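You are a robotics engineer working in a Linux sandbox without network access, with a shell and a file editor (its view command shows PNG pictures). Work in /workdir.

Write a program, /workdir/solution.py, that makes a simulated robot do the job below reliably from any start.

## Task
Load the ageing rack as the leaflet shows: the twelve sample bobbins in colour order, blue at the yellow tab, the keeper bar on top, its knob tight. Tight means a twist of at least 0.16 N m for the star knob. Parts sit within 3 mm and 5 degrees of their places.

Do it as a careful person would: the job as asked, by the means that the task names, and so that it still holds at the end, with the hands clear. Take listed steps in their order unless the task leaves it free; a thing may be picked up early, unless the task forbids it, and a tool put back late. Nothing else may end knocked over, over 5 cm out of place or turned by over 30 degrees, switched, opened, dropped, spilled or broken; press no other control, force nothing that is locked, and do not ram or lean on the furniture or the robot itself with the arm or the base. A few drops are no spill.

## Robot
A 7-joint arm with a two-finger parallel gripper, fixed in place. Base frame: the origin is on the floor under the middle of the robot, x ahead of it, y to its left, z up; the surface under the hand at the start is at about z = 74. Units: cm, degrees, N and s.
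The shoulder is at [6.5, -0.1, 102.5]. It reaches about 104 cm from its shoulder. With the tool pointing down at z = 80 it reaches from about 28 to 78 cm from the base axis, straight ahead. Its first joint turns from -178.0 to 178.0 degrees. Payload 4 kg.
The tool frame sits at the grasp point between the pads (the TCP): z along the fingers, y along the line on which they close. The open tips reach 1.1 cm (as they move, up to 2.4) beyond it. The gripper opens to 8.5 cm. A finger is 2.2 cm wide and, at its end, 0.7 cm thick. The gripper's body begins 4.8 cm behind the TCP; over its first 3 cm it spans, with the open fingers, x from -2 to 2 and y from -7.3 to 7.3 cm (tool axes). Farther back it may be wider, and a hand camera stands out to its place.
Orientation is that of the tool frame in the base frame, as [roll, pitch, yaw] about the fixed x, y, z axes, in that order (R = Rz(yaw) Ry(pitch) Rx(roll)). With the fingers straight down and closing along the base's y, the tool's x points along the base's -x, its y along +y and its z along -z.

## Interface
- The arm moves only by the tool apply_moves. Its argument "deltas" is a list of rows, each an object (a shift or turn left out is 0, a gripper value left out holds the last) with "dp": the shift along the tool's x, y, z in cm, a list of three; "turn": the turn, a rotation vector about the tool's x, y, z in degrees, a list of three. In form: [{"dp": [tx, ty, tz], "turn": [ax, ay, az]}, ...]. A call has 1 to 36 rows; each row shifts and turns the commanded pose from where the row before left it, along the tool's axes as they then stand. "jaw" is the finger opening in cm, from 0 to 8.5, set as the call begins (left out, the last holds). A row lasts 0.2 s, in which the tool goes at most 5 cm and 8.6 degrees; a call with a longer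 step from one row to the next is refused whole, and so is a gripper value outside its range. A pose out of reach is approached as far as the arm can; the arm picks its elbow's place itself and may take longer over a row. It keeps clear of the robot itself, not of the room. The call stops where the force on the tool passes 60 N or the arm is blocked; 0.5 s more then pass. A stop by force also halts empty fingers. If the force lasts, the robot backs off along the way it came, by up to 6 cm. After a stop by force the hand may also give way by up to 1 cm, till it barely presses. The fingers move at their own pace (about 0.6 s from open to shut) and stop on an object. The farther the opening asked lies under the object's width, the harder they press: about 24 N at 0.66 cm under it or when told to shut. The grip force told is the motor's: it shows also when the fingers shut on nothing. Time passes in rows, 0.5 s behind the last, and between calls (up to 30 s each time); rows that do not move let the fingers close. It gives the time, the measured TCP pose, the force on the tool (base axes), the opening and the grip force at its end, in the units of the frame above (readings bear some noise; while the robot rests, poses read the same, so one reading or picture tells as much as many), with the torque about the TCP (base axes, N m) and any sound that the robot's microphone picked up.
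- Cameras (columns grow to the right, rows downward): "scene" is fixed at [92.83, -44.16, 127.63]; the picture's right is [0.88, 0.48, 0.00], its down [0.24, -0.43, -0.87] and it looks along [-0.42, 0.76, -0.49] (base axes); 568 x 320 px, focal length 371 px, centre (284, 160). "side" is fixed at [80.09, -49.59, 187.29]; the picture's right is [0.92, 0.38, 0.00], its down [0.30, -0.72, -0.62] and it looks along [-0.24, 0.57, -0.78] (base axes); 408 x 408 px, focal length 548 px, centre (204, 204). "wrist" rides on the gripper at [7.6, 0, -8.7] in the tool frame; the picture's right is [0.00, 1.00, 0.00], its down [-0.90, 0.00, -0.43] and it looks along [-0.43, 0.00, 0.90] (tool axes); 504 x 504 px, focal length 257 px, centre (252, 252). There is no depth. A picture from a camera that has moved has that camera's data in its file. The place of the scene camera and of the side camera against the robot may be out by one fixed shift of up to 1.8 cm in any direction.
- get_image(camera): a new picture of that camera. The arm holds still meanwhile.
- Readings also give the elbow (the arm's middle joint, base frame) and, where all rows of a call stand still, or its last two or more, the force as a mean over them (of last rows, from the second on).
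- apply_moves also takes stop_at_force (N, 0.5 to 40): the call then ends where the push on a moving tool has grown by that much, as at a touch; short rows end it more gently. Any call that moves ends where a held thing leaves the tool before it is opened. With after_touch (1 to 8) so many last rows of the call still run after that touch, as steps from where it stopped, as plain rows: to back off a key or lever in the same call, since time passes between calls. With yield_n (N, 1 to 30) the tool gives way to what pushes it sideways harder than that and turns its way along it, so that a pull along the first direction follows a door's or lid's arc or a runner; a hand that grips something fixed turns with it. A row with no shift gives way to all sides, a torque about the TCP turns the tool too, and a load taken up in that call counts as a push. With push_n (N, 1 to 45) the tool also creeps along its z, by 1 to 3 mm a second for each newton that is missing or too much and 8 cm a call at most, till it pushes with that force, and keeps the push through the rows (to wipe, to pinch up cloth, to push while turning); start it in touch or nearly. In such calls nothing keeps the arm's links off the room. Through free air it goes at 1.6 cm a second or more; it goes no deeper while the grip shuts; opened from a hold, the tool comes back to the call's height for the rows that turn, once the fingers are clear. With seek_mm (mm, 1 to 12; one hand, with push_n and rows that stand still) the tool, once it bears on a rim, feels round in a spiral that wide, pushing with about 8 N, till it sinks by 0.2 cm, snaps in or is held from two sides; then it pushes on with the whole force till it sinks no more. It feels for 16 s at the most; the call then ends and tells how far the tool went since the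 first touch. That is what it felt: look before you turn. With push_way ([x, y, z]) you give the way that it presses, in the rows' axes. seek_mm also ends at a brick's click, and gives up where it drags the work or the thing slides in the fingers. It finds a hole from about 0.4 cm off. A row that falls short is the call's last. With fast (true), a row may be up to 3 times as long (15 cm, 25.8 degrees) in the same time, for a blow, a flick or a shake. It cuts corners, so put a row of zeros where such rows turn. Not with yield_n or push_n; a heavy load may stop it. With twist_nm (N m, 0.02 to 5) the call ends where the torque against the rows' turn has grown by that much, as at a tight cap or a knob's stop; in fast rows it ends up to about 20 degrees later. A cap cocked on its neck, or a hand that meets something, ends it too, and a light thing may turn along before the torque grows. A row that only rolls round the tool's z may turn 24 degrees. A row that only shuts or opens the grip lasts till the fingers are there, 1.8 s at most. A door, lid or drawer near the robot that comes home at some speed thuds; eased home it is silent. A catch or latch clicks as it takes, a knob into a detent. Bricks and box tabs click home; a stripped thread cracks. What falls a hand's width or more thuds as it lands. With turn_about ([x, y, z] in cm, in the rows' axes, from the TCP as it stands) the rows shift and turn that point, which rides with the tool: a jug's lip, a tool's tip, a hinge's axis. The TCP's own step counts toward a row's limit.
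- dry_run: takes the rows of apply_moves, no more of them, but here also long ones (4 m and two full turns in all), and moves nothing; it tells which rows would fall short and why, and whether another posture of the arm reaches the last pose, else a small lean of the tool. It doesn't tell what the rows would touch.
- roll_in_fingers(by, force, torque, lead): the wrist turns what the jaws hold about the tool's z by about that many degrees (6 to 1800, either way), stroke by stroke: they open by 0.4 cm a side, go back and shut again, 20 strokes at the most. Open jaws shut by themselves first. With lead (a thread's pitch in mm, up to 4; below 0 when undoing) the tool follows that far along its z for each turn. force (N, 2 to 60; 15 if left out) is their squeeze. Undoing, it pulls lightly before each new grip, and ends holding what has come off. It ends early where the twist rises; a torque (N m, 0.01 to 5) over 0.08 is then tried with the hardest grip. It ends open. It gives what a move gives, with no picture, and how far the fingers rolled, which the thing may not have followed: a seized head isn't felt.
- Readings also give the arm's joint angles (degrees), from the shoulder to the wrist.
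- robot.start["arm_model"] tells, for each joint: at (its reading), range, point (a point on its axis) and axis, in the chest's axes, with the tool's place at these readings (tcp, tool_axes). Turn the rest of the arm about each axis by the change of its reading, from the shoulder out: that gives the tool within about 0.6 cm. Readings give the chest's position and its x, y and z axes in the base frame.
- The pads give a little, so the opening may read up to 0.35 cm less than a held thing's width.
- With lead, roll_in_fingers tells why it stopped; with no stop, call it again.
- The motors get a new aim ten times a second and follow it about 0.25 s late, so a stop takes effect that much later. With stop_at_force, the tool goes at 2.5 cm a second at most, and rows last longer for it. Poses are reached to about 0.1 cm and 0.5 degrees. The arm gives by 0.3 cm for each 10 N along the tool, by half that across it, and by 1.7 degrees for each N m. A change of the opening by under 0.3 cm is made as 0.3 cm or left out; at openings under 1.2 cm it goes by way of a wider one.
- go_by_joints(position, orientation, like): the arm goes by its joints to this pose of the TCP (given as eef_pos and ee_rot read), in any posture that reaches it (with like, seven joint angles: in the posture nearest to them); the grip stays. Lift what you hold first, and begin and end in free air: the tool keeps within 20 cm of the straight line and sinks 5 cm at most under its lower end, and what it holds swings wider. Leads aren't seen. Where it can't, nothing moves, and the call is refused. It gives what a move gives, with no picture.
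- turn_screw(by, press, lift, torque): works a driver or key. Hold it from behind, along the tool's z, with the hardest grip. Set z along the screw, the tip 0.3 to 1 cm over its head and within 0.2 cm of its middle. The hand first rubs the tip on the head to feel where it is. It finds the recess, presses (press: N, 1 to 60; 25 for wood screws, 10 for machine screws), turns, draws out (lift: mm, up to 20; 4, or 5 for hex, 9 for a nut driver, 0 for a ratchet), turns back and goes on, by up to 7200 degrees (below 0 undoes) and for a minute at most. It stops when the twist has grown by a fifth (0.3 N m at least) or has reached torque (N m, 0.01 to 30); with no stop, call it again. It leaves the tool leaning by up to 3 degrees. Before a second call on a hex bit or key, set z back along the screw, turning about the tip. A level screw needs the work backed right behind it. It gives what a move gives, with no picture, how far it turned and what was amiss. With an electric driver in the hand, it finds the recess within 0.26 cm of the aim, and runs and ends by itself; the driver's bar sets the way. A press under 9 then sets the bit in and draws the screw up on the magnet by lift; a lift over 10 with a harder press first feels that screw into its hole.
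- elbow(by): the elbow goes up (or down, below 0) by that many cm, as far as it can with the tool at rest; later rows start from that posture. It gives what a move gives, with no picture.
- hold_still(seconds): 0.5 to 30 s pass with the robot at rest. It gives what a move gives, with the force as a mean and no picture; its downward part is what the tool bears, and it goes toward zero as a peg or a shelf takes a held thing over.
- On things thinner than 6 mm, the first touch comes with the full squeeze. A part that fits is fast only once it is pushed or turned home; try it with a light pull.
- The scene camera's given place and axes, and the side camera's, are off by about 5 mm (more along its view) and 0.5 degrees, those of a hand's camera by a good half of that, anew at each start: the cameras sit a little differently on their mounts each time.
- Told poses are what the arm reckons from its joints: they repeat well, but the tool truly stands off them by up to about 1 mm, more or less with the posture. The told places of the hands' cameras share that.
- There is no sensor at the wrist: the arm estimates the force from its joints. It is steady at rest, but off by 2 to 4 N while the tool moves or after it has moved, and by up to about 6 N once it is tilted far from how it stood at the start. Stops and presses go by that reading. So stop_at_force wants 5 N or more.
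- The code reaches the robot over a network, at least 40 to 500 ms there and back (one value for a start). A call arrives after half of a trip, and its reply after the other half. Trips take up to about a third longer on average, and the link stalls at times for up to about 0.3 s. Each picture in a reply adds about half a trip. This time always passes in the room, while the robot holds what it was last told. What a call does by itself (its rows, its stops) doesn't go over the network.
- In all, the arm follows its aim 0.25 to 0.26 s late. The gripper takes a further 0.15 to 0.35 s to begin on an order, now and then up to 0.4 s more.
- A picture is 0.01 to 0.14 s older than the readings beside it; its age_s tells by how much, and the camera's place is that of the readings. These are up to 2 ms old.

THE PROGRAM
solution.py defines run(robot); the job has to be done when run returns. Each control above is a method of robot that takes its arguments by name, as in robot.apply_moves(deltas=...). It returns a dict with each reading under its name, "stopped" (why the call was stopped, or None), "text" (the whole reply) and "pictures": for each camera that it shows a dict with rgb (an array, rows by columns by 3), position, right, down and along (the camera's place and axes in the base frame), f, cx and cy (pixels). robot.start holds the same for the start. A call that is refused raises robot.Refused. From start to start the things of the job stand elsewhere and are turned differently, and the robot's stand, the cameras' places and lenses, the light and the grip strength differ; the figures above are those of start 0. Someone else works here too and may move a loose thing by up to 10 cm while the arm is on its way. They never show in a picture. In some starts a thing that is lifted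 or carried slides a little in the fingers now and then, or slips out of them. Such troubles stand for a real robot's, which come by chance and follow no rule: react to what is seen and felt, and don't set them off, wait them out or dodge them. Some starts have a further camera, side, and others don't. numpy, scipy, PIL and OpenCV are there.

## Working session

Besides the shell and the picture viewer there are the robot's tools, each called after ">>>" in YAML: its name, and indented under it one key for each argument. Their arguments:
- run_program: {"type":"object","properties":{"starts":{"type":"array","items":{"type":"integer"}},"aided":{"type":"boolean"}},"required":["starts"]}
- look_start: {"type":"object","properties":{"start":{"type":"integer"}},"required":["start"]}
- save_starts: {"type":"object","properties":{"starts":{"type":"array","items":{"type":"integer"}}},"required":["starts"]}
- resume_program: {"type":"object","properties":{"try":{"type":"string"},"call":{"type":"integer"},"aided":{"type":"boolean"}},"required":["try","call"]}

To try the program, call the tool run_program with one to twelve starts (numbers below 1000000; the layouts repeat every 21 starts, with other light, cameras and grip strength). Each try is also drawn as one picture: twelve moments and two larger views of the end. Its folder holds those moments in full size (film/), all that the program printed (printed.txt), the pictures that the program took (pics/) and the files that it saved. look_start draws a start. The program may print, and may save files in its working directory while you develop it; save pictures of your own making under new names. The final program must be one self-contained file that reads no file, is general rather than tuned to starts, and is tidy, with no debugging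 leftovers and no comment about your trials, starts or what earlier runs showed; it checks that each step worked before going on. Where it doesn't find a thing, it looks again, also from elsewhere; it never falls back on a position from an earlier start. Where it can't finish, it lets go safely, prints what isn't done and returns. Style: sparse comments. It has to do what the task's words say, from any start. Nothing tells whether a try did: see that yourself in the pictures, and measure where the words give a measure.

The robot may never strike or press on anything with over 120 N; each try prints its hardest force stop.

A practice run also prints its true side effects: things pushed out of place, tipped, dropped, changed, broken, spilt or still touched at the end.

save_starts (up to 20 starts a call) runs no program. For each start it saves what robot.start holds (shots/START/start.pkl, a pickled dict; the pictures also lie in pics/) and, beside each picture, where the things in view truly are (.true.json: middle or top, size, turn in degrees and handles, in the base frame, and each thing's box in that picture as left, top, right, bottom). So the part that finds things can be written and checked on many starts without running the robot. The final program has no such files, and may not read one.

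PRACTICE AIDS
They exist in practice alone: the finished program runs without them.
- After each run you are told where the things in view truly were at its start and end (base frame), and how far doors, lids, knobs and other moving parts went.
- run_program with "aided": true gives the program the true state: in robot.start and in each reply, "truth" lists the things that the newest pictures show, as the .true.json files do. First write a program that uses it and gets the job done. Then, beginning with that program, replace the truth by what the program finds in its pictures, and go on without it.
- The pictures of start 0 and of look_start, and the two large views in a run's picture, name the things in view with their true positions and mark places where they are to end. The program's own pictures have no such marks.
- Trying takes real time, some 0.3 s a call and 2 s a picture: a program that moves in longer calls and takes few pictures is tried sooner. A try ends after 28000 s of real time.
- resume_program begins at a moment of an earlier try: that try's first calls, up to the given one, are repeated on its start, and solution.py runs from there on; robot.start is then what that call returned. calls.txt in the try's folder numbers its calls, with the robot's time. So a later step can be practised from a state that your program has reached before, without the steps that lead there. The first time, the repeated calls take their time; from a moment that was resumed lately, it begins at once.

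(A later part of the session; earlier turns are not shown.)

View /workdir/v/a.png

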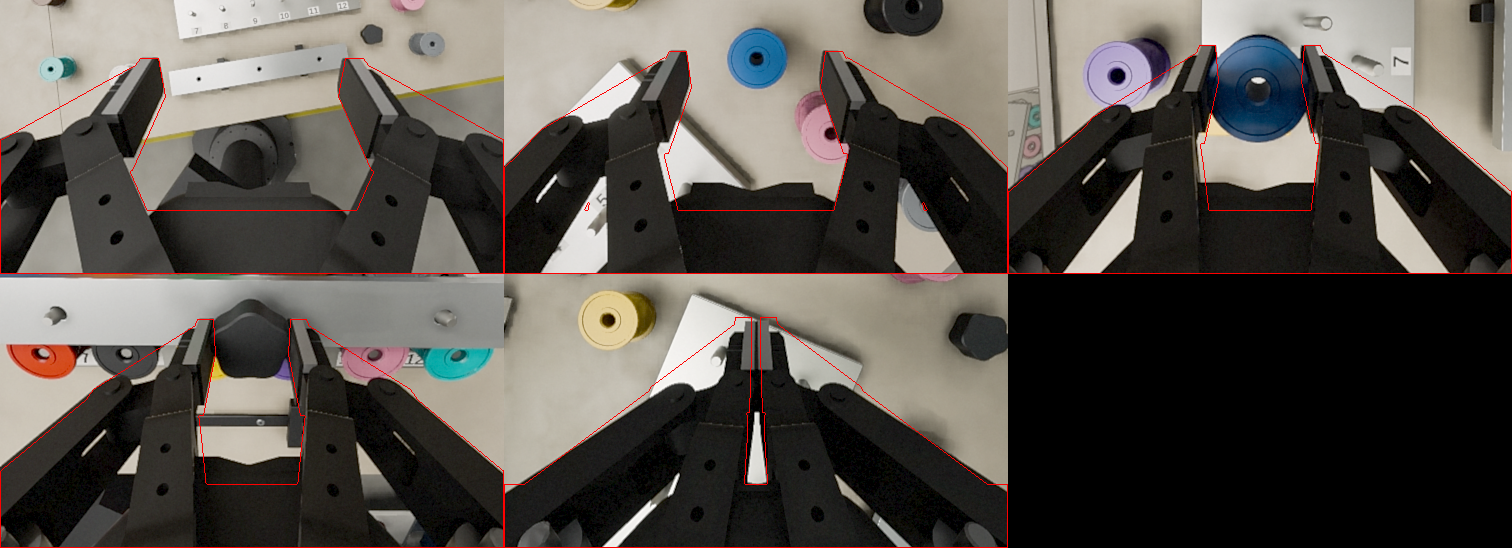

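```bash
cd /workdir && ls -la . src runs && cat src/a_core.py
```

```text
.:
total 84
drwxr-xr-x  8 agent agent  4096 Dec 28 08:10 .
drwxr-xr-x 22 root  root   4096 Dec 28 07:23 ..
-rw-r--r--  1 agent agent  2094 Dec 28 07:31 ba0.py
-rw-r--r--  1 agent agent  1333 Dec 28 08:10 cal.pkl
-rw-r--r--  1 agent agent   982 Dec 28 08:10 ds.py
-rw-r--r--  1 agent agent  2249 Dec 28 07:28 exp_base.py
-rw-r--r--  1 agent agent  1776 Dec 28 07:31 lib.py
drwxr-xr-x  2 agent agent  4096 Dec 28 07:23 pics
drwxr-xr-x 14 agent agent  4096 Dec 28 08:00 runs
drwxr-xr-x 22 agent agent  4096 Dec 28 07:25 shots
-rw-r--r--  1 agent agent 16435 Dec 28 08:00 solution.py
drwxr-xr-x  2 agent agent  4096 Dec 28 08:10 src
drwxr-xr-x  3 agent agent  4096 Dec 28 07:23 start0
-rw-r--r--  1 agent agent  1192 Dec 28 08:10 t1.py
-rw-r--r--  1 agent agent   590 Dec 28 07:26 tools_view.py
drwxr-xr-x  2 agent agent  4096 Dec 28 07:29 v
-rw-r--r--  1 agent agent   392 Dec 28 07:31 x_start1.npy

runs:
total 56
drwxr-xr-x 14 agent agent 4096 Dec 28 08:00 .
drwxr-xr-x  8 agent agent 4096 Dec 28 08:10 ..
drwxr-xr-x  3 agent agent 4096 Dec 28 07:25 002_start1
drwxr-xr-x  4 agent agent 4096 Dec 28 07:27 003_start1
drwxr-xr-x  4 agent agent 4096 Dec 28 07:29 004_start1
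drwxr-xr-x  4 agent agent 4096 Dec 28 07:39 005_start1
drwxr-xr-x  4 agent agent 4096 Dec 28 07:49 006_start1
drwxr-xr-x  4 agent agent 4096 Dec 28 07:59 007_start1
drwxr-xr-x  4 agent agent 4096 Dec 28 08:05 008_start0
drwxr-xr-x  4 agent agent 4096 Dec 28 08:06 008_start13
drwxr-xr-x  4 agent agent 4096 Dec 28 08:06 008_start16
drwxr-xr-x  4 agent agent 4096 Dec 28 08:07 008_start19
drwxr-xr-x  4 agent agent 4096 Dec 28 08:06 008_start6
drwxr-xr-x  4 agent agent 4096 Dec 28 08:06 008_start8

src:
total 52
drwxr-xr-x 2 agent agent  4096 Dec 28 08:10 .
drwxr-xr-x 8 agent agent  4096 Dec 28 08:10 ..
-rw-r--r-- 1 agent agent  8320 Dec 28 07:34 a_core.py
-rw-r--r-- 1 agent agent 15094 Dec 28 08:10 b_view.py
-rw-r--r-- 1 agent agent  7425 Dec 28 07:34 x_aided.py
-rw-r--r-- 1 agent agent   594 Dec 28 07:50 x_knob.py
-rw-r--r-- 1 agent agent   690 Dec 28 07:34 z_trace.py
"""Load the ageing rack: twelve bobbins in colour order, the keeper bar, the star knob."""
import cv2
import numpy as np
from scipy import ndimage
from scipy.optimize import least_squares, linear_sum_assignment
from scipy.spatial.transform import Rotation

UP = np.array([0.0, 0.0, 1.0])
ORDER = ("blue", "orange", "green", "brown", "grey", "white",
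         "red", "black", "yellow", "purple", "pink", "teal")

# Sizes in cm. The rack's frame: origin on the plate under the stud, x away from the tab.
TABLE_GUESS = 74.0
PLATE = (17.5, 7.8, 1.2)
SPINDLES = np.array([[5.6 * (k % 6 - 2.5), 3.6 if k < 6 else -3.6, 0.0] for k in range(12)])
SPINDLE_H, PIN_H, PIN_X = 3.2, 5.2, 11.2
BOBBIN_R, BOBBIN_H, BORE_R = 2.2, 3.6, 0.52
BAR = (16.5, 2.2, 0.8)
BAR_REST, BAR_HOLE_R = 1.2, 0.46
KNOB_R, KNOB_LOBE, KNOB_H = 1.76, 0.17, 2.0
CARD_LEAN = np.radians(28)

CAMERA = np.array([7.6, 0.0, -8.7])
WRIST = 31.0
LEAN = 25.0  # at this lean of the tool the hand camera looks straight down


class Failed(Exception):
    """A step that could not be done."""


def flat(angle):
    return np.array([np.cos(np.radians(angle)), np.sin(np.radians(angle)), 0.0])


def turn(vector):
    return Rotation.from_rotvec(vector, degrees=True).as_matrix()


def yawed(angle):
    return turn(UP * angle)


def wrap(angle, period=360.0):
    return (angle + period / 2) % period - period / 2


def bearing(vector):
    return float(np.degrees(np.arctan2(vector[1], vector[0])))


def apart(a, b):
    return float(np.hypot(a[0] - b[0], a[1] - b[1]))


def slope(axis):
    return float(np.degrees(np.arctan2(np.hypot(axis[0], axis[1]), abs(axis[2]))))


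def at_height(point, z):
    return np.array([point[0], point[1], z])


def attitude(head, lean):
    """Tool axes with the camera on the side `head` and the fingers leaning that way."""
    return yawed(head) @ np.diag([1.0, -1.0, -1.0]) @ turn([0, lean, 0])


# ---------------------------------------------------------------- clearance

def tip_reach(opening):
    """How far the finger tips stand beyond the TCP."""
    return np.sqrt(5.75 ** 2 - (opening / 2 - 0.55) ** 2) - 3.3


def hand_shape(opening):
    """Spheres (x, y, z, radius) in the tool frame that cover the hand and the wrist."""
    tip, spheres = tip_reach(opening), []
    outline = ((0.35, 0.75), (1.0, 0.8), (1.8, 1.2), (2.6, 1.7), (3.5, 2.3), (4.6, 3.1), (5.6, 3.1))
    for side in (-1, 1):
        for back, thick in outline:
            for x in (-0.75, 0.0, 0.75) if back < 2 else (-1.0, 0.0, 1.0):
                spheres.append((x, side * (opening / 2 + thick - 0.35), tip - back, 0.37))
        spheres += [(0, side * 5.3, -6.5, 2.0), (0, side * 5.2, -8.5, 2.0), (0, side * 2.3, -6.6, 2.0),
                    (6.0, side * 3.0, -15.5, 2.4)]
    spheres += [(8.1, 0, -9.9, 2.1), (5.2, 0, -11.5, 1.4), (-4.6, 0, -10.0, 2.3), (0, 0, -10.5, 4.0)]
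    spheres += [(0, 0, -z, 4.9) for z in (15, 19, 23, 27, 31)]
    return np.array(spheres)


def post(centre, radius, top):
    def distance(points):
        side = np.hypot(points[:, 0] - centre[0], points[:, 1] - centre[1]) - radius
        return outside(side, points[:, 2] - top)
    return distance


def slab(centre, yaw, half_x, half_y, top):
    axes = yawed(yaw)

    def distance(points):
        local = (points - centre) @ axes
        return outside(abs(local[:, 0]) - half_x, abs(local[:, 1]) - half_y, points[:, 2] - top)
    return distance


def wedge(foot, yaw, half_x, height):
    """A card that leans back from the middle of its lower edge, with its stand."""
    axes = yawed(yaw)

    def distance(points):
        x, y, z = ((points - foot) @ axes).T
        front = z * np.sin(CARD_LEAN) - y * np.cos(CARD_LEAN)
        return outside(abs(x) - half_x, np.maximum(front, y - 0.75 * height), z - height)
    return distance


def outside(*gaps):
    gaps = np.array(gaps)
    return np.linalg.norm(np.maximum(gaps, 0), axis=0) + np.minimum(gaps.max(0), 0)


def clearance(poses, shape, solids):
    points = np.concatenate([p + shape[:, :3] @ axes.T for p, axes in poses])
    radii = np.tile(shape[:, 3], len(poses))
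    return min((float((solid(points) - radii).min()) for solid in solids), default=99.0)


# ---------------------------------------------------------------- the arm

class Arm:
    """Keeps the commanded pose (p, axes) and the last reading."""

    def __init__(self, robot):
        self.robot = robot
        self.reading = robot.start
        self.p, self.axes = self.measured()
        self.opening = 8.5
        first_joint = robot.start["arm_model"]["point"][0]
        self.shoulder = np.array(robot.start["chest position"]) + at_height(first_joint, 0.0)

    def measured(self):
        axes = Rotation.from_euler("xyz", self.reading["ee_rot"], degrees=True).as_matrix()
        return np.array(self.reading["eef_pos"], float), axes

    @property
    def width(self):
        return self.reading["gripper_width"]

    def azimuth(self, p):
        return bearing(p - self.shoulder)

    def stance(self):
        """The present heading, within half a turn of the arm's own, and lean."""
        azimuth = self.azimuth(self.p)
        head = azimuth + wrap(bearing(self.axes[:, 1]) + 90 - azimuth)
        return head, float(np.degrees(np.arcsin(self.axes[2, 0])))

    def reaches(self, p, axes):
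        arm = p - WRIST * axes[:, 2] - self.shoulder
        return 28.5 < np.linalg.norm(arm) < 71.8 and np.hypot(arm[0], arm[1]) > 17

    def rows(self, poses, step):
        rows, p, axes = [], self.p, self.axes
        for goal, goal_axes in poses:
            spin = Rotation.from_matrix(axes.T @ goal_axes).as_rotvec(degrees=True)
            n = int(max(1, np.ceil(np.linalg.norm(goal - p) / step), np.ceil(np.linalg.norm(spin) / 8.4)))
            for k in range(n):
                shift = (axes @ turn(spin * k / n)).T @ (goal - p) / n
                rows.append({"dp": shift.tolist(), "turn": (spin / n).tolist()})
            p, axes = goal, goal_axes
        return rows

    def run(self, rows, **options):
        """Runs rows; tells whether they all ran."""
        if "jaw" in options:
            self.opening = options["jaw"] = float(options["jaw"])
        for first in range(0, len(rows), 36):
            part = rows[first:first + 36]
            self.reading = self.robot.apply_moves(deltas=part, **options)
            for row in part:
                self.p = self.p + self.axes @ row["dp"]
                self.axes = self.axes @ turn(row["turn"])
            trace(self, options)
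            p, axes = self.measured()
            if self.reading["stopped"] or "push_n" in options or np.linalg.norm(p - self.p) > 0.6:
                self.p = p
                if abs(Rotation.from_matrix(axes.T @ self.axes).magnitude()) > np.radians(1):
                    self.axes = axes
                if self.reading["stopped"]:
                    return False
        return True

    def follow(self, poses, step=4.0, **options):
        return self.run(self.rows(poses, step), **options)

    def go(self, p, axes=None, step=4.0, **options):
        return self.follow([(np.asarray(p, float), self.axes if axes is None else axes)], step, **options)

    def rest(self, count=1, **options):
        return self.run([{"dp": [0.0] * 3, "turn": [0.0] * 3}] * count, **options)

    def grip(self, opening):
        self.rest(jaw=opening)
        return self.width

    def by_joints(self, p, head, lean):
        axes, azimuth = attitude(head, lean), self.azimuth(p)
        self.reading = self.robot.go_by_joints(
            position=p.tolist(), orientation=Rotation.from_matrix(axes).as_euler("xyz", degrees=True).tolist(),
            like=[azimuth, 10, 0, 90, 0, 55, wrap(head - azimuth)])
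        self.p, self.axes = self.measured() if self.reading["stopped"] else (p, axes)
        trace(self, {})


def glide(stops):
    """Poses along straight lines through stops (p, head, lean), a row's length apart."""
    poses = []
    for (p0, head0, lean0), (p1, head1, lean1) in zip(stops, stops[1:]):
        n = int(max(1, np.ceil(np.linalg.norm(p1 - p0) / 3.9), np.ceil(np.hypot(head1 - head0, lean1 - lean0) / 8.2)))
        for t in np.arange(1, n + 1) / n:
            poses.append((p0 + (p1 - p0) * t, attitude(head0 + (head1 - head0) * t, lean0 + (lean1 - lean0) * t)))
    return poses
```

```bash
cd /workdir && cat src/b_view.py
```

```text
# ---------------------------------------------------------------- pictures

def hand_mask(opening):
    """The pixels of the hand camera that the gripper covers."""
    tip, half = tip_reach(opening), opening / 2
    links = [([(half, tip), (half + 0.8, tip), (half, tip - 3.8), (half + 0.8, tip - 3.8)], 1.1),
             ([(half + 0.7, tip - 0.9), (half + 1.4, tip - 2.0), (half + 0.1, tip - 4.4), (half + 3.2, tip - 4.8),
               (half + 3.2, tip - 5.6)], 1.3),
             ([(half + 0.1, tip - 4.1), (half + 1.4, tip - 4.1), (0.5, -7.6), (2.4, -8.0)], 2.0),
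             ([(half + 2.0, tip - 4.8), (half + 3.3, tip - 4.8), (5.4, -8.6), (7.4, -8.4)], 1.1),
             ([(0.0, -6.5), (3.2, -6.6), (0.0, -8.6), (4.0, -8.6)], 2.1)]
    axes = np.array([[0, 1, 0], [-0.903, 0, -0.43], [-0.43, 0, 0.903]])
    mask = np.zeros((504, 504), np.uint8)
    for corners, depth in links:
        for side in (-1, 1):
            q = (np.array([(x, side * y, z) for y, z in corners for x in (-depth, depth)]) - CAMERA) @ axes.T
            cv2.fillConvexPoly(mask, cv2.convexHull(np.int32(252 + 256.7 * q[:, :2] / q[:, 2:])), 1)
    mask[440:] = 1
    return mask


class View:
    """A hand-camera picture with the pose of the tool that took it."""

    def __init__(self, picture, tool, opening, mount=np.zeros(6)):
        self.rgb = np.asarray(picture["rgb"], np.float32) / 255
        self.lab = cv2.cvtColor(self.rgb, cv2.COLOR_RGB2Lab)
        self.told = (np.array(picture["position"], float),
                     np.array([picture[k] for k in ("right", "down", "along")], float).T)
        self.f, self.middle = picture["f"], np.array([picture["cx"], picture["cy"]]) - 0.5
        self.tool = tool
        hand = cv2.resize(hand_mask(opening), self.rgb.shape[1::-1], interpolation=cv2.INTER_NEAREST)
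        dark = (self.lab[..., 0] < 22).astype(np.uint8)
        hand |= cv2.dilate(hand, disc(14)) & dark if opening > 4.8 or opening < 3 else 0
        self.free = 1 - cv2.dilate(hand, disc(4)).astype(np.float32)
        self.free[:2], self.free[:, :2], self.free[:, -2:] = 0, 0, 0
        self.mount(mount)

    def mount(self, error):
        """Applies the error of the camera's mounting: a shift and a turn in its own axes."""
        position, axes = self.told
        self.position, self.axes = position + axes @ error[:3], axes @ turn(error[3:])

    def project(self, points):
        q = (points - self.position) @ self.axes
        return self.middle + self.f * q[..., :2] / np.maximum(q[..., 2:], 0.01)

    def scale(self, point):
        return self.f / max(float((point - self.position) @ self.axes[:, 2]), 1.0)

    def sees(self, points):
        return sample(self.free, self.project(points)) > 0.99

    def colours(self, points):
        return sample(self.lab, self.project(points))


def disc(radius):
    return cv2.getStructuringElement(cv2.MORPH_ELLIPSE, (2 * radius + 1, 2 * radius + 1))


def sample(image, pixels, method=cv2.INTER_LINEAR):
    shape = pixels.shape[:-1]
    grid = np.clip(pixels.reshape(-1, 2), -9, 9999).astype(np.float32)
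    count = len(grid)
    grid = np.concatenate([grid, np.zeros((-count % 512 or 512, 2), np.float32)]).reshape(-1, 512, 2)
    values = cv2.remap(image, grid, None, method)
    return values.reshape(-1, *image.shape[2:])[:count].reshape(shape + image.shape[2:])


def patch(centre, axes, half_x, half_y, cell):
    """Points of a grid in the plane of the first two axes."""
    x, y = np.meshgrid(np.arange(-round(half_x / cell), round(half_x / cell) + 1) * cell,
                       np.arange(-round(half_y / cell), round(half_y / cell) + 1) * cell)
    return centre + x[..., None] * axes[:, 0] + y[..., None] * axes[:, 1]


def edge_field(lab, blur, floor):
    """Per pixel the doubled angle of the colour gradient as (cos, sin), fading out below `floor`."""
    smooth = cv2.GaussianBlur(lab, (0, 0), blur)
    gx, gy = (cv2.Sobel(smooth, cv2.CV_32F, *d) / 8 for d in ((1, 0), (0, 1)))
    xx, yy, xy = (gx * gx).sum(2), (gy * gy).sum(2), (gx * gy).sum(2)
    return np.dstack([xx - yy, 2 * xy]) / (xx + yy + floor ** 2)[..., None]


class Plan:
    """The edges that several views agree on in a level plane."""

    def __init__(self, views, centre, half, cell=0.16):
        self.cell, self.points = cell, patch(centre, np.eye(3), half, half, cell)
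        total, self.seen = 0.0, 0.0
        for view in views:
            pixels = view.project(self.points)
            free = cv2.erode(sample(view.free, pixels), disc(2))
            total = total + edge_field(sample(view.lab, pixels), 0.8, 2.0) * free[..., None]
            self.seen = self.seen + free
        self.field = total / np.maximum(self.seen, 1)[..., None]

    def match(self, points, tangents):
        """How well a flat outline fits at each place, 1 at best."""
        size = int(np.abs(points[:, :2]).max() / self.cell) + 2
        kernel = np.zeros((2 * size + 1, 2 * size + 1, 2), np.float32)
        column, row = (np.rint(points[:, :2] / self.cell).astype(int) + size).T
        angle = 2 * np.arctan2(tangents[:, 1], tangents[:, 0])
        np.add.at(kernel, (row, column), -np.c_[np.cos(angle), np.sin(angle)] / len(points))
        return sum(cv2.filter2D(self.field[..., k], -1, kernel[..., k], borderType=cv2.BORDER_CONSTANT)
                   for k in range(2))

    def search(self, outline, yaws, least, spacing):
        """The best fits of an outline as (score, centre, yaw), best first."""
        points, tangents = outline
        scores = np.array([self.match(points @ yawed(yaw).T, tangents @ yawed(yaw).T) for yaw in yaws])
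        best = scores.max(0)
        peaks = (best > least) & (best == ndimage.maximum_filter(best, int(2 * spacing / self.cell)))
        found = [(float(best[i, j]), self.points[i, j], float(yaws[scores[:, i, j].argmax()]))
                 for i, j in np.argwhere(peaks)]
        return sorted(found, key=lambda item: -item[0])


# ---------------------------------------------------------------- outlines

def ring(radius, count, z=0.0, x=0.0, lobe=0.0):
    angle = (np.arange(count) + 0.5) * 2 * np.pi / count
    out = np.c_[np.cos(angle), np.sin(angle), np.zeros(count)]
    r, r_dash = radius + lobe * np.cos(5 * angle), -5 * lobe * np.sin(5 * angle)
    tangents = np.cross(UP, out) * r[:, None] + out * r_dash[:, None]
    return out * r[:, None] + [x, 0, z], tangents / np.linalg.norm(tangents, axis=1)[:, None]


def rectangle(half_x, half_y, pitch, z=0.0):
    corners = np.array([[1, -1, 0], [1, 1, 0], [-1, 1, 0], [-1, -1, 0]]) * [half_x, half_y, 0] + UP * z
    sides = []
    for a, b in zip(corners, np.roll(corners, -1, 0)):
        length = np.linalg.norm(b - a)
        t = np.linspace(0.3, length - 0.3, int(length / pitch))[:, None] / length
        sides.append((a + (b - a) * t, np.tile((b - a) / length, (len(t), 1))))
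    return joined(*sides)


def joined(*outlines):
    return tuple(np.concatenate(part) for part in zip(*outlines))


class Prism:
    """A part's edges about its middle: the rims of both faces and the holes in them."""

    def __init__(self, rim, height, holes=None):
        self.half = height / 2
        self.face = joined(rim, holes) if holes else rim
        points, tangents = self.face
        self.points = np.concatenate([points + UP * self.half, points - UP * self.half])
        self.tangents = np.concatenate([tangents, tangents])
        self.outer = np.tile(np.arange(len(points)) < len(rim[0]), 2)
        self.walls = np.cross(self.tangents, UP)

    def visible(self, eye):
        """Which edge points show from an eye (or a stack of eyes) given in the part's own axes."""
        rays = eye[..., None, :] - self.points
        rays = rays / np.linalg.norm(rays, axis=-1, keepdims=True)
        face = rays[..., 2] * np.sign(self.points[:, 2])
        return (face > np.where(self.outer, 0.05, 0.3)) | (self.outer & ((rays * self.walls).sum(-1) > 0.12))


BOBBIN = Prism(ring(BOBBIN_R, 56), BOBBIN_H, ring(BORE_R, 24))
KNOB = Prism(ring(KNOB_R, 60, lobe=KNOB_LOBE), KNOB_H)
KEEPER = Prism(rectangle(BAR[0], BAR[1], 0.6), BAR[2], joined(*[ring(BAR_HOLE_R, 20, x=x) for x in (-PIN_X, 0, PIN_X)]))


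def find_edges(view, points, tangents, reach):
    """For each outline point: the nearest strong edge across it, as pixel, normal and strength."""
    pixels = view.project(points)
    along = view.project(points + 0.02 * tangents) - pixels
    along /= np.maximum(np.linalg.norm(along, axis=1, keepdims=True), 1e-9)
    normals = along[:, ::-1] * [1, -1]
    offsets = np.arange(-reach - 1, reach + 1.01, 0.25)
    line = pixels[:, None] + offsets[:, None] * normals[:, None]
    profile = sum(sample(view.lab, line + along[:, None] * k) for k in (-1, 0, 1)) / 3
    slope_ = np.linalg.norm(ndimage.gaussian_filter1d(profile, 2.4, axis=1, order=1, mode="nearest"), axis=2) * 4
    inner = slope_[:, 1:-1]
    peaks = inner * (inner >= slope_[:, :-2]) * (inner > slope_[:, 2:])
    best = (np.sqrt(peaks) * np.exp(-0.5 * (offsets[1:-1] / reach) ** 2)).argmax(1) + 1
    rows = np.arange(len(points))
    a, b, c = slope_[rows, best - 1], slope_[rows, best], slope_[rows, best + 1]
    shift = offsets[best] + 0.125 * np.clip((a - c) / np.minimum(a - 2 * b + c, -1e-6), -1, 1)
    return pixels + shift[:, None] * normals, normals, peaks[rows, best - 1]


def fit_part(views, part, centre, axes, freedom, reach=0.3):
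    """Fits a part's edges to the views. The rows of `freedom` are the motions allowed, each a shift and
    a turn of likely size. Gives centre, axes and the share of the visible outline that lies on edges."""
    freedom, x, support = np.asarray(freedom, float), np.zeros(len(freedom)), 0.0

    def posed(x):
        motion = x @ freedom
        return centre + motion[:3], turn(motion[3:]) @ axes

    for shrink in (1.0, 0.6, 0.35, 0.0, 0.0):
        c, r = posed(x)
        matches = []
        for view in views:
            shown = part.visible((view.position - c) @ r) & view.sees(c + part.points @ r.T)
            if shown.sum() > 8:
                pixels = max(1.5, shrink * reach * view.scale(c))
                points = part.points[shown]
                matches.append((view, points, *find_edges(view, c + points @ r.T, part.tangents[shown] @ r.T, pixels)))
        if not matches:
            return centre, axes, 0.0
        strength = np.concatenate([m[4] for m in matches])
        weight = strength / np.hypot(strength, 4.0)

        def gaps(x):
            c, r = posed(x)
            return np.concatenate([((view.project(c + points @ r.T) - found) * normals).sum(1)
                                   for view, points, found, normals, _ in matches])

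        soft = max(0.4, 0.3 * pixels)
        for _ in range(4):
            gap = gaps(x)
            jacobian = np.array([gaps(x + step) - gap for step in np.eye(len(x)) * 1e-3]).T / 1e-3
            w = weight ** 2 / (1 + (gap / soft) ** 2)
            x = x - np.linalg.solve(jacobian.T * w @ jacobian + np.eye(len(x)), jacobian.T * w @ gap + x)
        support = float(np.mean(np.minimum(strength / 2.5, 1) * (np.abs(gaps(x)) < 0.9)))
    return (*posed(x), support)


def motions(shifts=(), turns=()):
    return np.array([[*v, 0, 0, 0] for v in shifts] + [[0, 0, 0, *v] for v in turns], float)


LEVEL = motions(np.eye(3)[:2])
LEVEL_TURN = motions(np.eye(3)[:2], [UP * 10])
LOOSE = motions(np.eye(3), np.eye(3) * 15)


# ---------------------------------------------------------------- the rack

# Where the ink of each spindle's number has its centre, on the plate.
NUMBERS = SPINDLES + [0, -3.2, 0] + np.array([
    [0.00, -0.04], [0.00, 0.00], [0.03, 0.02], [0.03, -0.01], [0.00, 0.03], [-0.02, 0.00],
    [0.01, 0.13], [0.00, 0.01], [0.01, 0.03], [0.05, 0.00], [0.00, -0.03], [0.05, -0.02]]) @ np.eye(3)[:2]


def read_numbers(view, origin, axes):
    """The numbers that show clean in a view, as (index, pixel)."""
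    found, cell = [], 0.05
    for k, place in enumerate(NUMBERS):
        centre = origin + axes @ place
        half_x = 0.78 if k >= 9 else 0.52
        for _ in range(3):
            points = patch(centre, axes, 1.3, 1.0, cell)
            x, y = np.moveaxis((points - centre) @ axes[:, :2], -1, 0)
            inside = (abs(x) < half_x) & (abs(y) < 0.62)
            grey = view.colours(points)[..., 0]
            paper = cv2.morphologyEx(grey, cv2.MORPH_CLOSE, np.ones((13, 13), np.uint8))
            ink = np.clip((paper - grey) / (paper + 2), 0, 1)
            ink = np.clip(ink - 0.25 * ink[inside].max(), 0, 1)
            mass = (ink * inside).sum()
            if mass < 1.5 or not view.sees(points[inside]).all():
                break
            centre = (points * (ink * inside)[..., None]).sum((0, 1)) / mass
        else:
            border = (abs(x) < half_x + 0.16) & (abs(y) < 0.7) & ~inside
            height = np.sqrt((ink * inside * y * y).sum() / mass)
            even = paper[inside | border].min() > 0.72 * paper[inside].max()
            if even and (ink * border).sum() < 0.05 * mass and 0.19 < height < 0.36:
                found.append((k, view.project(centre)))
    return found


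def spot_rack(views, centre):
    """A first pose (origin, yaw) of the rack from its outline and the yellow tab, or None."""
    plan = Plan(views, at_height(centre, TABLE_GUESS + PLATE[2]), 42, 0.25)
    best = None
    for score, origin, yaw in plan.search(rectangle(PLATE[0], PLATE[1], 0.5), np.arange(0, 180, 1.5), 0.35, 3)[:6]:
        for way in (yaw - 180, yaw):
            tab, plate = (patch(origin + yawed(way) @ [x, 4.5, 0], yawed(way), 0.4, 2, 0.4) for x in (-18.5, -16.6))
            yellow = [np.median(v.colours(tab)[..., 2]) - np.median(v.colours(plate)[..., 2])
                      for v in views if v.sees(tab).all()]
            if yellow and np.median(yellow) > 16 and (best is None or score > best[0]):
                best = (score, origin, way)
    return best and best[1:]


def fit_rack(views, origin, yaw, mount):
    """Adjusts the rack's pose and the camera's mounting to the numbers. Also gives how many agree."""
    x = np.r_[mount, origin, yaw]
    for soft in (1.5, 0.5, 0.3):
        for view in views:
            view.mount(x[:6])
        marks = [(view, read_numbers(view, x[6:9], yawed(x[9]))) for view in views]
        marks = [(view, NUMBERS[[k for k, _ in found]], np.array([p for _, p in found]))
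                 for view, found in marks if found]
        if not marks:
            return origin, yaw, mount, 0

        def gaps(x):
            for view in views:
                view.mount(x[:6])
            return np.concatenate([view.project(x[6:9] + places @ yawed(x[9]).T) - pixels
                                   for view, places, pixels in marks])

        def residuals(x):
            gap = gaps(x).ravel()
            robust = np.sign(gap) * np.sqrt(np.log1p((gap / soft) ** 2)) * soft / 0.4
            return np.r_[robust, x[:3] / 0.25, x[3:6] / 0.3, (x[8] - TABLE_GUESS - PLATE[2]) / 0.15]

        x = least_squares(residuals, x).x
    return x[6:9], x[9], x[:6], int((np.linalg.norm(gaps(x), axis=1) < 0.8).sum())
```

```bash
cd /workdir && cat src/x_aided.py src/z_trace.py ds.py t1.py lib.py tools_view.py
```

```text
import json
class Job:
    def __init__(s, robot):
        s.robot = robot; s.arm = Arm(robot); s.T = {}; s.note(robot.start); s.placed = set(); s.n = 0; s.log = []
    def note(s, r):
        for t in r.get('truth') or []: s.T[t['name'].replace(' sample bobbin', '')] = t
    def pic(s, tag, show=None):
        r = s.robot.get_image(camera='wrist'); s.note(r); s.n += 1
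        s.log.append(dict(tag=tag, p=s.arm.reading['eef_pos'], rot=s.arm.reading['ee_rot'], w=s.arm.width, truth=r.get('truth'), known=dict(s.T)))
        json.dump(s.log, open('log.json', 'w'))
        if show: print('PIC', s.n, tag, {k: s.T[show][k] for k in ('centre', 'yaw', 'tilt')}, 'in tool', ((s.c(show) - s.arm.measured()[0]) @ s.arm.measured()[1]).round(2))
    def c(s, n): return np.array(s.T[n]['centre'], float)
    def solids(s, but=()):
        out = [slab(s.O, -45, 18.5, 7.8, 75.2)]
        out += [post(s.O + s.Q @ sp, 0.4, 78.4) for k, sp in enumerate(SPINDLES) if k not in but]
        out += [post(s.O + s.Q @ [x, 0, 0], 0.35, 80.4) for x in (-11.2, 0, 11.2)]
        for n, t in s.T.items():
            c = s.c(n)
            if n in but: continue
            if n in ORDER: out.append(post(c, 2.2, c[2] + 1.8))
            if n == 'star knob': out.append(post(c, 2, c[2] + 1))
            if n == 'keeper bar': out.append(slab(c, t['yaw'], 16.5, 2.6, c[2] + .4))
        if 'leaflet' in s.T:
            t = s.T['leaflet']; out.append(wedge(at_height(s.c('leaflet'), 74) - flat(t['yaw'] + 90) * 9.65, t['yaw'], 21, 26.5))
        else: out.append(wedge(at_height(s.O, 74) + s.Q @ [-10, 15, 0], -45, 23, 26.5))
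        out.append(wedge(at_height(s.O, 74) + s.Q @ [25, 17.2, 0], -45, 10, 23.1))
        return out
    def travel(s, p, head, lean, low=85.5, **kw):
        a = s.arm; h0, l0 = a.stance(); shape = hand_shape(max(a.width, kw.get('jaw', 0))); sol = s.solids(but=getattr(s, 'held', ()))
        best = None
        for inward in (None, 0, 8, 16):
            for extra in (0, 8, 20):
                z = max(low, min(a.p[2], p[2])) + extra
                A, B = at_height(a.p, max(z, a.p[2])), at_height(p, max(z, p[2]))
                stops = [(a.p, h0, l0), (A, h0, l0)]
                if inward is not None:
                    m = (A + B) / 2; r = (apart(A, a.shoulder) + apart(B, a.shoulder)) / 2 - inward
                    stops.append((at_height(a.shoulder + flat(a.azimuth(m)) * r, m[2]), (h0 + head) / 2, (l0 + lean) / 2))
                stops += [(B, head, lean), (p, head, lean)]
                stops = [stops[0]] + [b for a_, b in zip(stops, stops[1:]) if np.linalg.norm(a_[0] - b[0]) + abs(a_[1] - b[1]) + abs(a_[2] - b[2]) > 1e-6]
                poses = glide(stops)
                if not poses: return
                cl = clearance(poses[1:] or poses, shape, sol); ok = np.mean([a.reaches(*q) for q in poses])
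                sc = min(cl, 0.6) - 5 * (1 - ok) - 0.01 * len(poses)
                if best is None or sc > best[0]: best = (sc, poses, cl, ok)
        if best[2] < 0.3 or best[3] < 1: print('travel', best[2:])
        a.follow(best[1], **kw)
    def plan(s, p, opening, heads, leans, but, want=None):
        a = s.arm; sol = s.solids(but); shape = hand_shape(opening); best = None
        for lean in leans:
            for head in heads:
                R = attitude(head, lean); poses = [(p + UP * d, R) for d in (0, 1.5, 3, 6, 9)]
                if not all(a.reaches(*q) for q in poses): continue
                cl = clearance(poses, shape, sol)
                sc = min(cl, 1.2) - 0.03 * abs(lean - LEAN) - 0.002 * abs(head - (a.azimuth(p) - 30 if want is None else want))
                if best is None or sc > best[0]: best = (sc, head, lean, cl)
        print('plan', np.round(best, 2))
        return best[1:3]
    def main(s):
        a = s.arm
        a.go(at_height(a.p, max(a.p[2], 110)))
        R = attitude(35, 30); a.by_joints(at_height(a.shoulder + flat(35) * 42, 112), 35, 30); s.pic('first')
        for az in (0, 70):
            if 'ageing rack' in s.T: break
            a.follow(glide([(a.p, *a.stance()), (at_height(a.shoulder + flat(az) * 42, 112), az, 30)])); s.pic('first')
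        s.Q = yawed(-45); s.O = at_height(s.c('ageing rack'), 75.2) + s.Q @ [1, 0, 0]
        def look(x, y, h, head, lean, tag):
            p = s.O + s.Q @ [x, y, h] - attitude(head, lean) @ CAMERA
            a.follow(glide([(a.p, *a.stance()), (p, head, lean)])); s.pic(tag)
        for x in (-30, -15, 0, 15, 30): look(x, -10, 39, 45, 32, 'survey')
        for x, y, h, head, lean in [(-3, -3, 32, 45, 25), (8, 0, 22, 120, 25), (0, 6, 22, 45, 0), (2, -1, 30, -45, 25), (-13, -1, 19, -45, 25), (-2, -1, 19, -45, 25), (8, -1, 19, -45, 25)]:
            look(x, y, h, head, lean, 'calib')
        for k, n in enumerate(ORDER):
            for _ in range(3):
                c = s.c(n); g = at_height(c, 76.9); az = a.azimuth(g)
                head, lean = s.plan(g, 6.6, az + np.arange(-110, 111, 10), (25, 15, 35, 45), (n,))
                s.travel(g + UP * 8, head, lean, jaw=6.6); s.pic('hover ' + n, n)
                if apart(s.c(n), c) < 0.3: break
                print('MOVED')
            a.go(g + UP * 3.5); a.go(g, step=1, stop_at_force=10); a.grip(0); s.pic('grasp ' + n, n); s.held = (n,)
            sp = s.O + s.Q @ SPINDLES[k]
            head, _ = s.plan(sp + UP * 2.9, 5.2, list(range(-65, -14, 10)) + list(range(115, 136, 10)), (lean,), (n, k), want=-45)
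            s.travel(sp + UP * 7.2, head, lean); s.pic('held ' + n, n)
            if s.T[n]['centre'][2] < 79: print('LOST'); s.held = (); s.travel(a.p + UP * 20, *a.stance(), jaw=8.5); s.pic('lost ' + n, n); continue
            d = at_height(sp - s.c(n), 0)
            if np.linalg.norm(d) > 0.12: a.go(a.p + d)
            a.go(a.p - UP * 4.6, step=0.4, stop_at_force=7)
            a.grip(5.2); s.held = ()
            a.go(a.p + UP * 8, step=2); s.pic('placed ' + n, n)
        n = 'keeper bar'
        for _ in range(3):
            c = s.c(n); head = s.T[n]['yaw']; head = -45 + wrap(head + 45, 180); R = attitude(head, 25)
            g = at_height(c, 75.2 - 0.3 + 2.47) - flat(head) * 0.3
            s.travel(g + UP * 16, head, 25, jaw=6.6); s.pic('hover bar', n)
            if apart(s.c(n), c) < 0.3: break
        a.go(g + UP * 3); s.pic('near bar', n); a.go(g, step=1, stop_at_force=10); a.grip(0); s.pic('grasp bar', n); s.held = (n,)
        off = yawed(-45 - head) @ (g - c)
        s.travel(at_height(s.O, 81.4) + off, -45, 25, low=86); s.pic('held bar', n)
        a.go(a.p - UP * 2.5, step=0.3, stop_at_force=7); s.pic('down bar', n); a.grip(5.2); s.held = ()
        a.go(a.p + UP * 12, step=2); s.pic('placed bar', n)
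        n = 'star knob'
        c = s.c(n); s.travel(at_height(c, 84), a.azimuth(c) - 30, 25, jaw=6.0); s.pic('hover knob', n)
        c = s.c(n); g = at_height(c, 74 + 0.4 + 2.3); az = a.azimuth(g)
        heads = [h for h in s.T[n]['yaw'] + 18 + 36 * np.arange(-10, 11) if abs(h - az) < 110]
        head, lean = s.plan(g, 6.0, heads, (0,), (n,))
        s.travel(g + UP * 5, head, 0); s.pic('near knob', n)
        a.go(g, step=1, stop_at_force=10); a.grip(0); s.pic('grasp knob', n); s.held = (n,)
        off = yawed(45 - head) @ (a.p - s.c(n))
        s.travel(at_height(s.O, 80.4 + 0.5 + 1) + off, 45, 0); s.pic('held knob', n)
        a.go(a.p - UP * 1.4, step=0.2, stop_at_force=6); s.pic('down knob', n)


def run(robot):
    Job(robot).main()


def trace(arm, options):
    l = arm.reading
    p, R = arm.measured()
    skip = ('clock','eef_pos','ee_rot','contact_force','moment','gripper_width','grip_force','joint angles','elbow','chest position','chest axes',"joints allow a turn about the tool's z of", 'mean force')
    extra = [x[:200] for x in l['text'].split('\n') if x.split(':')[0] not in skip]
    print('  .', l['clock'], arm.p.round(2), 'hl', np.round(arm.stance()), 'err', (p - arm.p).round(2), Rotation.from_matrix(R @ arm.axes.T).as_rotvec(degrees=True).round(1),
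          'q', np.round(l['joint angles']).astype(int), 'F', l['contact_force'], l['moment'], 'w', l['gripper_width'], l['grip_force'], options, *extra)
import sys,json,glob,importlib.util,numpy as np,cv2,pickle,os
from lib import load,save
def build():
    src=''.join(open(f).read() for f in sorted(glob.glob('/workdir/src/[a-c]_*.py')))
    open('/tmp/sol_mod.py','w').write(src)
    sp=importlib.util.spec_from_file_location('sol_mod','/tmp/sol_mod.py');m=importlib.util.module_from_spec(sp);sp.loader.exec_module(m);return m
S=build()
def views(d,pred=lambda t:True,mount=np.zeros(6)):
    L=json.load(open(d+'/log.json'));F=sorted(glob.glob(d+'/pics/*wrist.png'))[1:];out=[]
    for i,(e,f) in enumerate(zip(L,F)):
        if pred(e['tag']):
            v=S.View(load(f),(np.array(e['p']),S.Rotation.from_euler('xyz',e['rot'],degrees=True).as_matrix()),e['w'],mount)
            v.tag=e['tag'];v.i=i;v.file=f;v.w=e['w'];v.T={t['name'].replace(' sample bobbin',''):t for t in e.get('truth') or []};out.append(v)
    return out
RUNS=['runs/005_start1']+sorted(glob.glob('runs/008*'))
def u8(v): return (v.rgb*255).astype(np.uint8)
from ds import *
import time
res={};R=[[] for _ in range(12)]
for d in RUNS:
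    V=views(d,lambda t:t in('first','survey','calib'));t=time.time()
    r=S.spot_rack(V[:1],S.flat(35)*55)
    T=V[3].T['ageing rack']['centre']; O=np.array([T[0]+.707,T[1]-.707,75.2])
    o,y,m,n=S.fit_rack(V[1:],r[0],r[1],np.zeros(6))
    print(d,(r[0]-O).round(2),r[1],'->',(o-O).round(2),round(y,2),m.round(2),n,round(time.time()-t,1))
    res[d]=(o,y,m)
    for v in V[6:]:
        for k,p in S.read_numbers(v,o,S.yawed(y)):
            ray=v.axes@np.r_[(p-v.middle)/v.f,1];P=v.position+ray*(o[2]-v.position[2])/ray[2]
            R[k].append(((P-o)@S.yawed(y)-S.NUMBERS[k])[:2])
print([(len(r),np.median(r,0).round(3).tolist(),np.std(r,0).round(2).tolist()) for r in R])
pickle.dump(res,open('cal.pkl','wb'))
V=views(RUNS[0],lambda t:t in('first','hover blue','held blue','held knob'),res[RUNS[0]][2]);V+=views(RUNS[1],lambda t:t=='held blue',res[RUNS[1]][2])
ims=[]
for v in V:
    o=(255*v.rgb**.6).astype(np.uint8);c,_=cv2.findContours(S.hand_mask(v.w),cv2.RETR_LIST,1);cv2.drawContours(o,c,-1,(255,0,0),1);ims.append(o[230:])
save('v/a.png',np.vstack([np.hstack(ims[:3]),np.hstack(ims[3:]+[ims[0]*0])]))
import numpy as np, cv2, json, glob, pickle
from scipy.spatial.transform import Rotation as Rot
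def load(p):
    d=json.load(open(p.replace('.png','.json')))
    d={k:(np.array(v) if isinstance(v,list) else v) for k,v in d.items()}
    d['rgb']=cv2.imread(p)[:,:,::-1].copy(); return d
def proj(c,P):
    Q=np.asarray(P,float)-c['position']; R=np.array([c['right'],c['down'],c['along']]); q=Q@R.T
    return np.stack([c['cx']+c['f']*q[...,0]/q[...,2],c['cy']+c['f']*q[...,1]/q[...,2]],-1)
def back(c,uv,z):
    uv=np.asarray(uv,float); R=np.array([c['right'],c['down'],c['along']])
    d=np.stack([(uv[...,0]-c['cx'])/c['f'],(uv[...,1]-c['cy'])/c['f'],np.ones(uv.shape[:-1])],-1)@R
    return c['position']+d*((z-c['position'][2])/d[...,2])[...,None]
def ortho(c,C,z,yaw,W,H,res):
    a=np.radians(yaw);u=np.array([np.cos(a),np.sin(a),0]);v=np.array([-np.sin(a),np.cos(a),0])
    U,V=np.meshgrid(np.arange(-W/2,W/2,res),-np.arange(-H/2,H/2,res))
    P=np.array([C[0],C[1],z])+U[...,None]*u+V[...,None]*v
    m=(proj(c,P)-0.5).astype(np.float32)
    return cv2.remap(c['rgb'],m[...,0],m[...,1],cv2.INTER_CUBIC)
def save(n,rgb): cv2.imwrite(n,np.ascontiguousarray(rgb[:,:,::-1]))
def fixcam(c,x):
    R=np.array([c['right'],c['down'],c['along']]).T; d=dict(c)
    d['position']=c['position']+R@x[:3]; R=R@Rot.from_rotvec(x[3:6],degrees=True).as_matrix()
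    d['right'],d['down'],d['along']=R.T; return d
u=np.array([1,-1,0])/2**.5; v=np.array([1,1,0])/2**.5;Z=np.array([0,0,1.])
def grid(o,res,step=1):
    o=o.copy();H,W=o.shape[:2]
    for k in np.arange(-50,50,step):
        for j in np.arange(-50,50,step):
            x=int(round(W/2+k/res));y=int(round(H/2+j/res))
            if 0<=x<W and 0<=y<H: cv2.circle(o,(x,y),2 if k==0 and j==0 else 1,(255,0,0),-1)
    return o
import sys,cv2,numpy as np
def sheet(files,out,cols,scale=1.0):
    ims=[cv2.imread(f) for f in files]
    ims=[cv2.resize(i,None,fx=scale,fy=scale,interpolation=cv2.INTER_CUBIC if scale>1 else cv2.INTER_AREA) for i in ims]
    h=max(i.shape[0] for i in ims);w=max(i.shape[1] for i in ims)
    rows=(len(ims)+cols-1)//cols
    S=np.zeros((rows*h,cols*w,3),np.uint8)
    for k,i in enumerate(ims):
        S[k//cols*h:k//cols*h+i.shape[0],k%cols*w:k%cols*w+i.shape[1]]=i
    cv2.imwrite(out,S)
if __name__=='__main__':
    sheet(sys.argv[4:],sys.argv[1],int(sys.argv[2]),float(sys.argv[3]))
```

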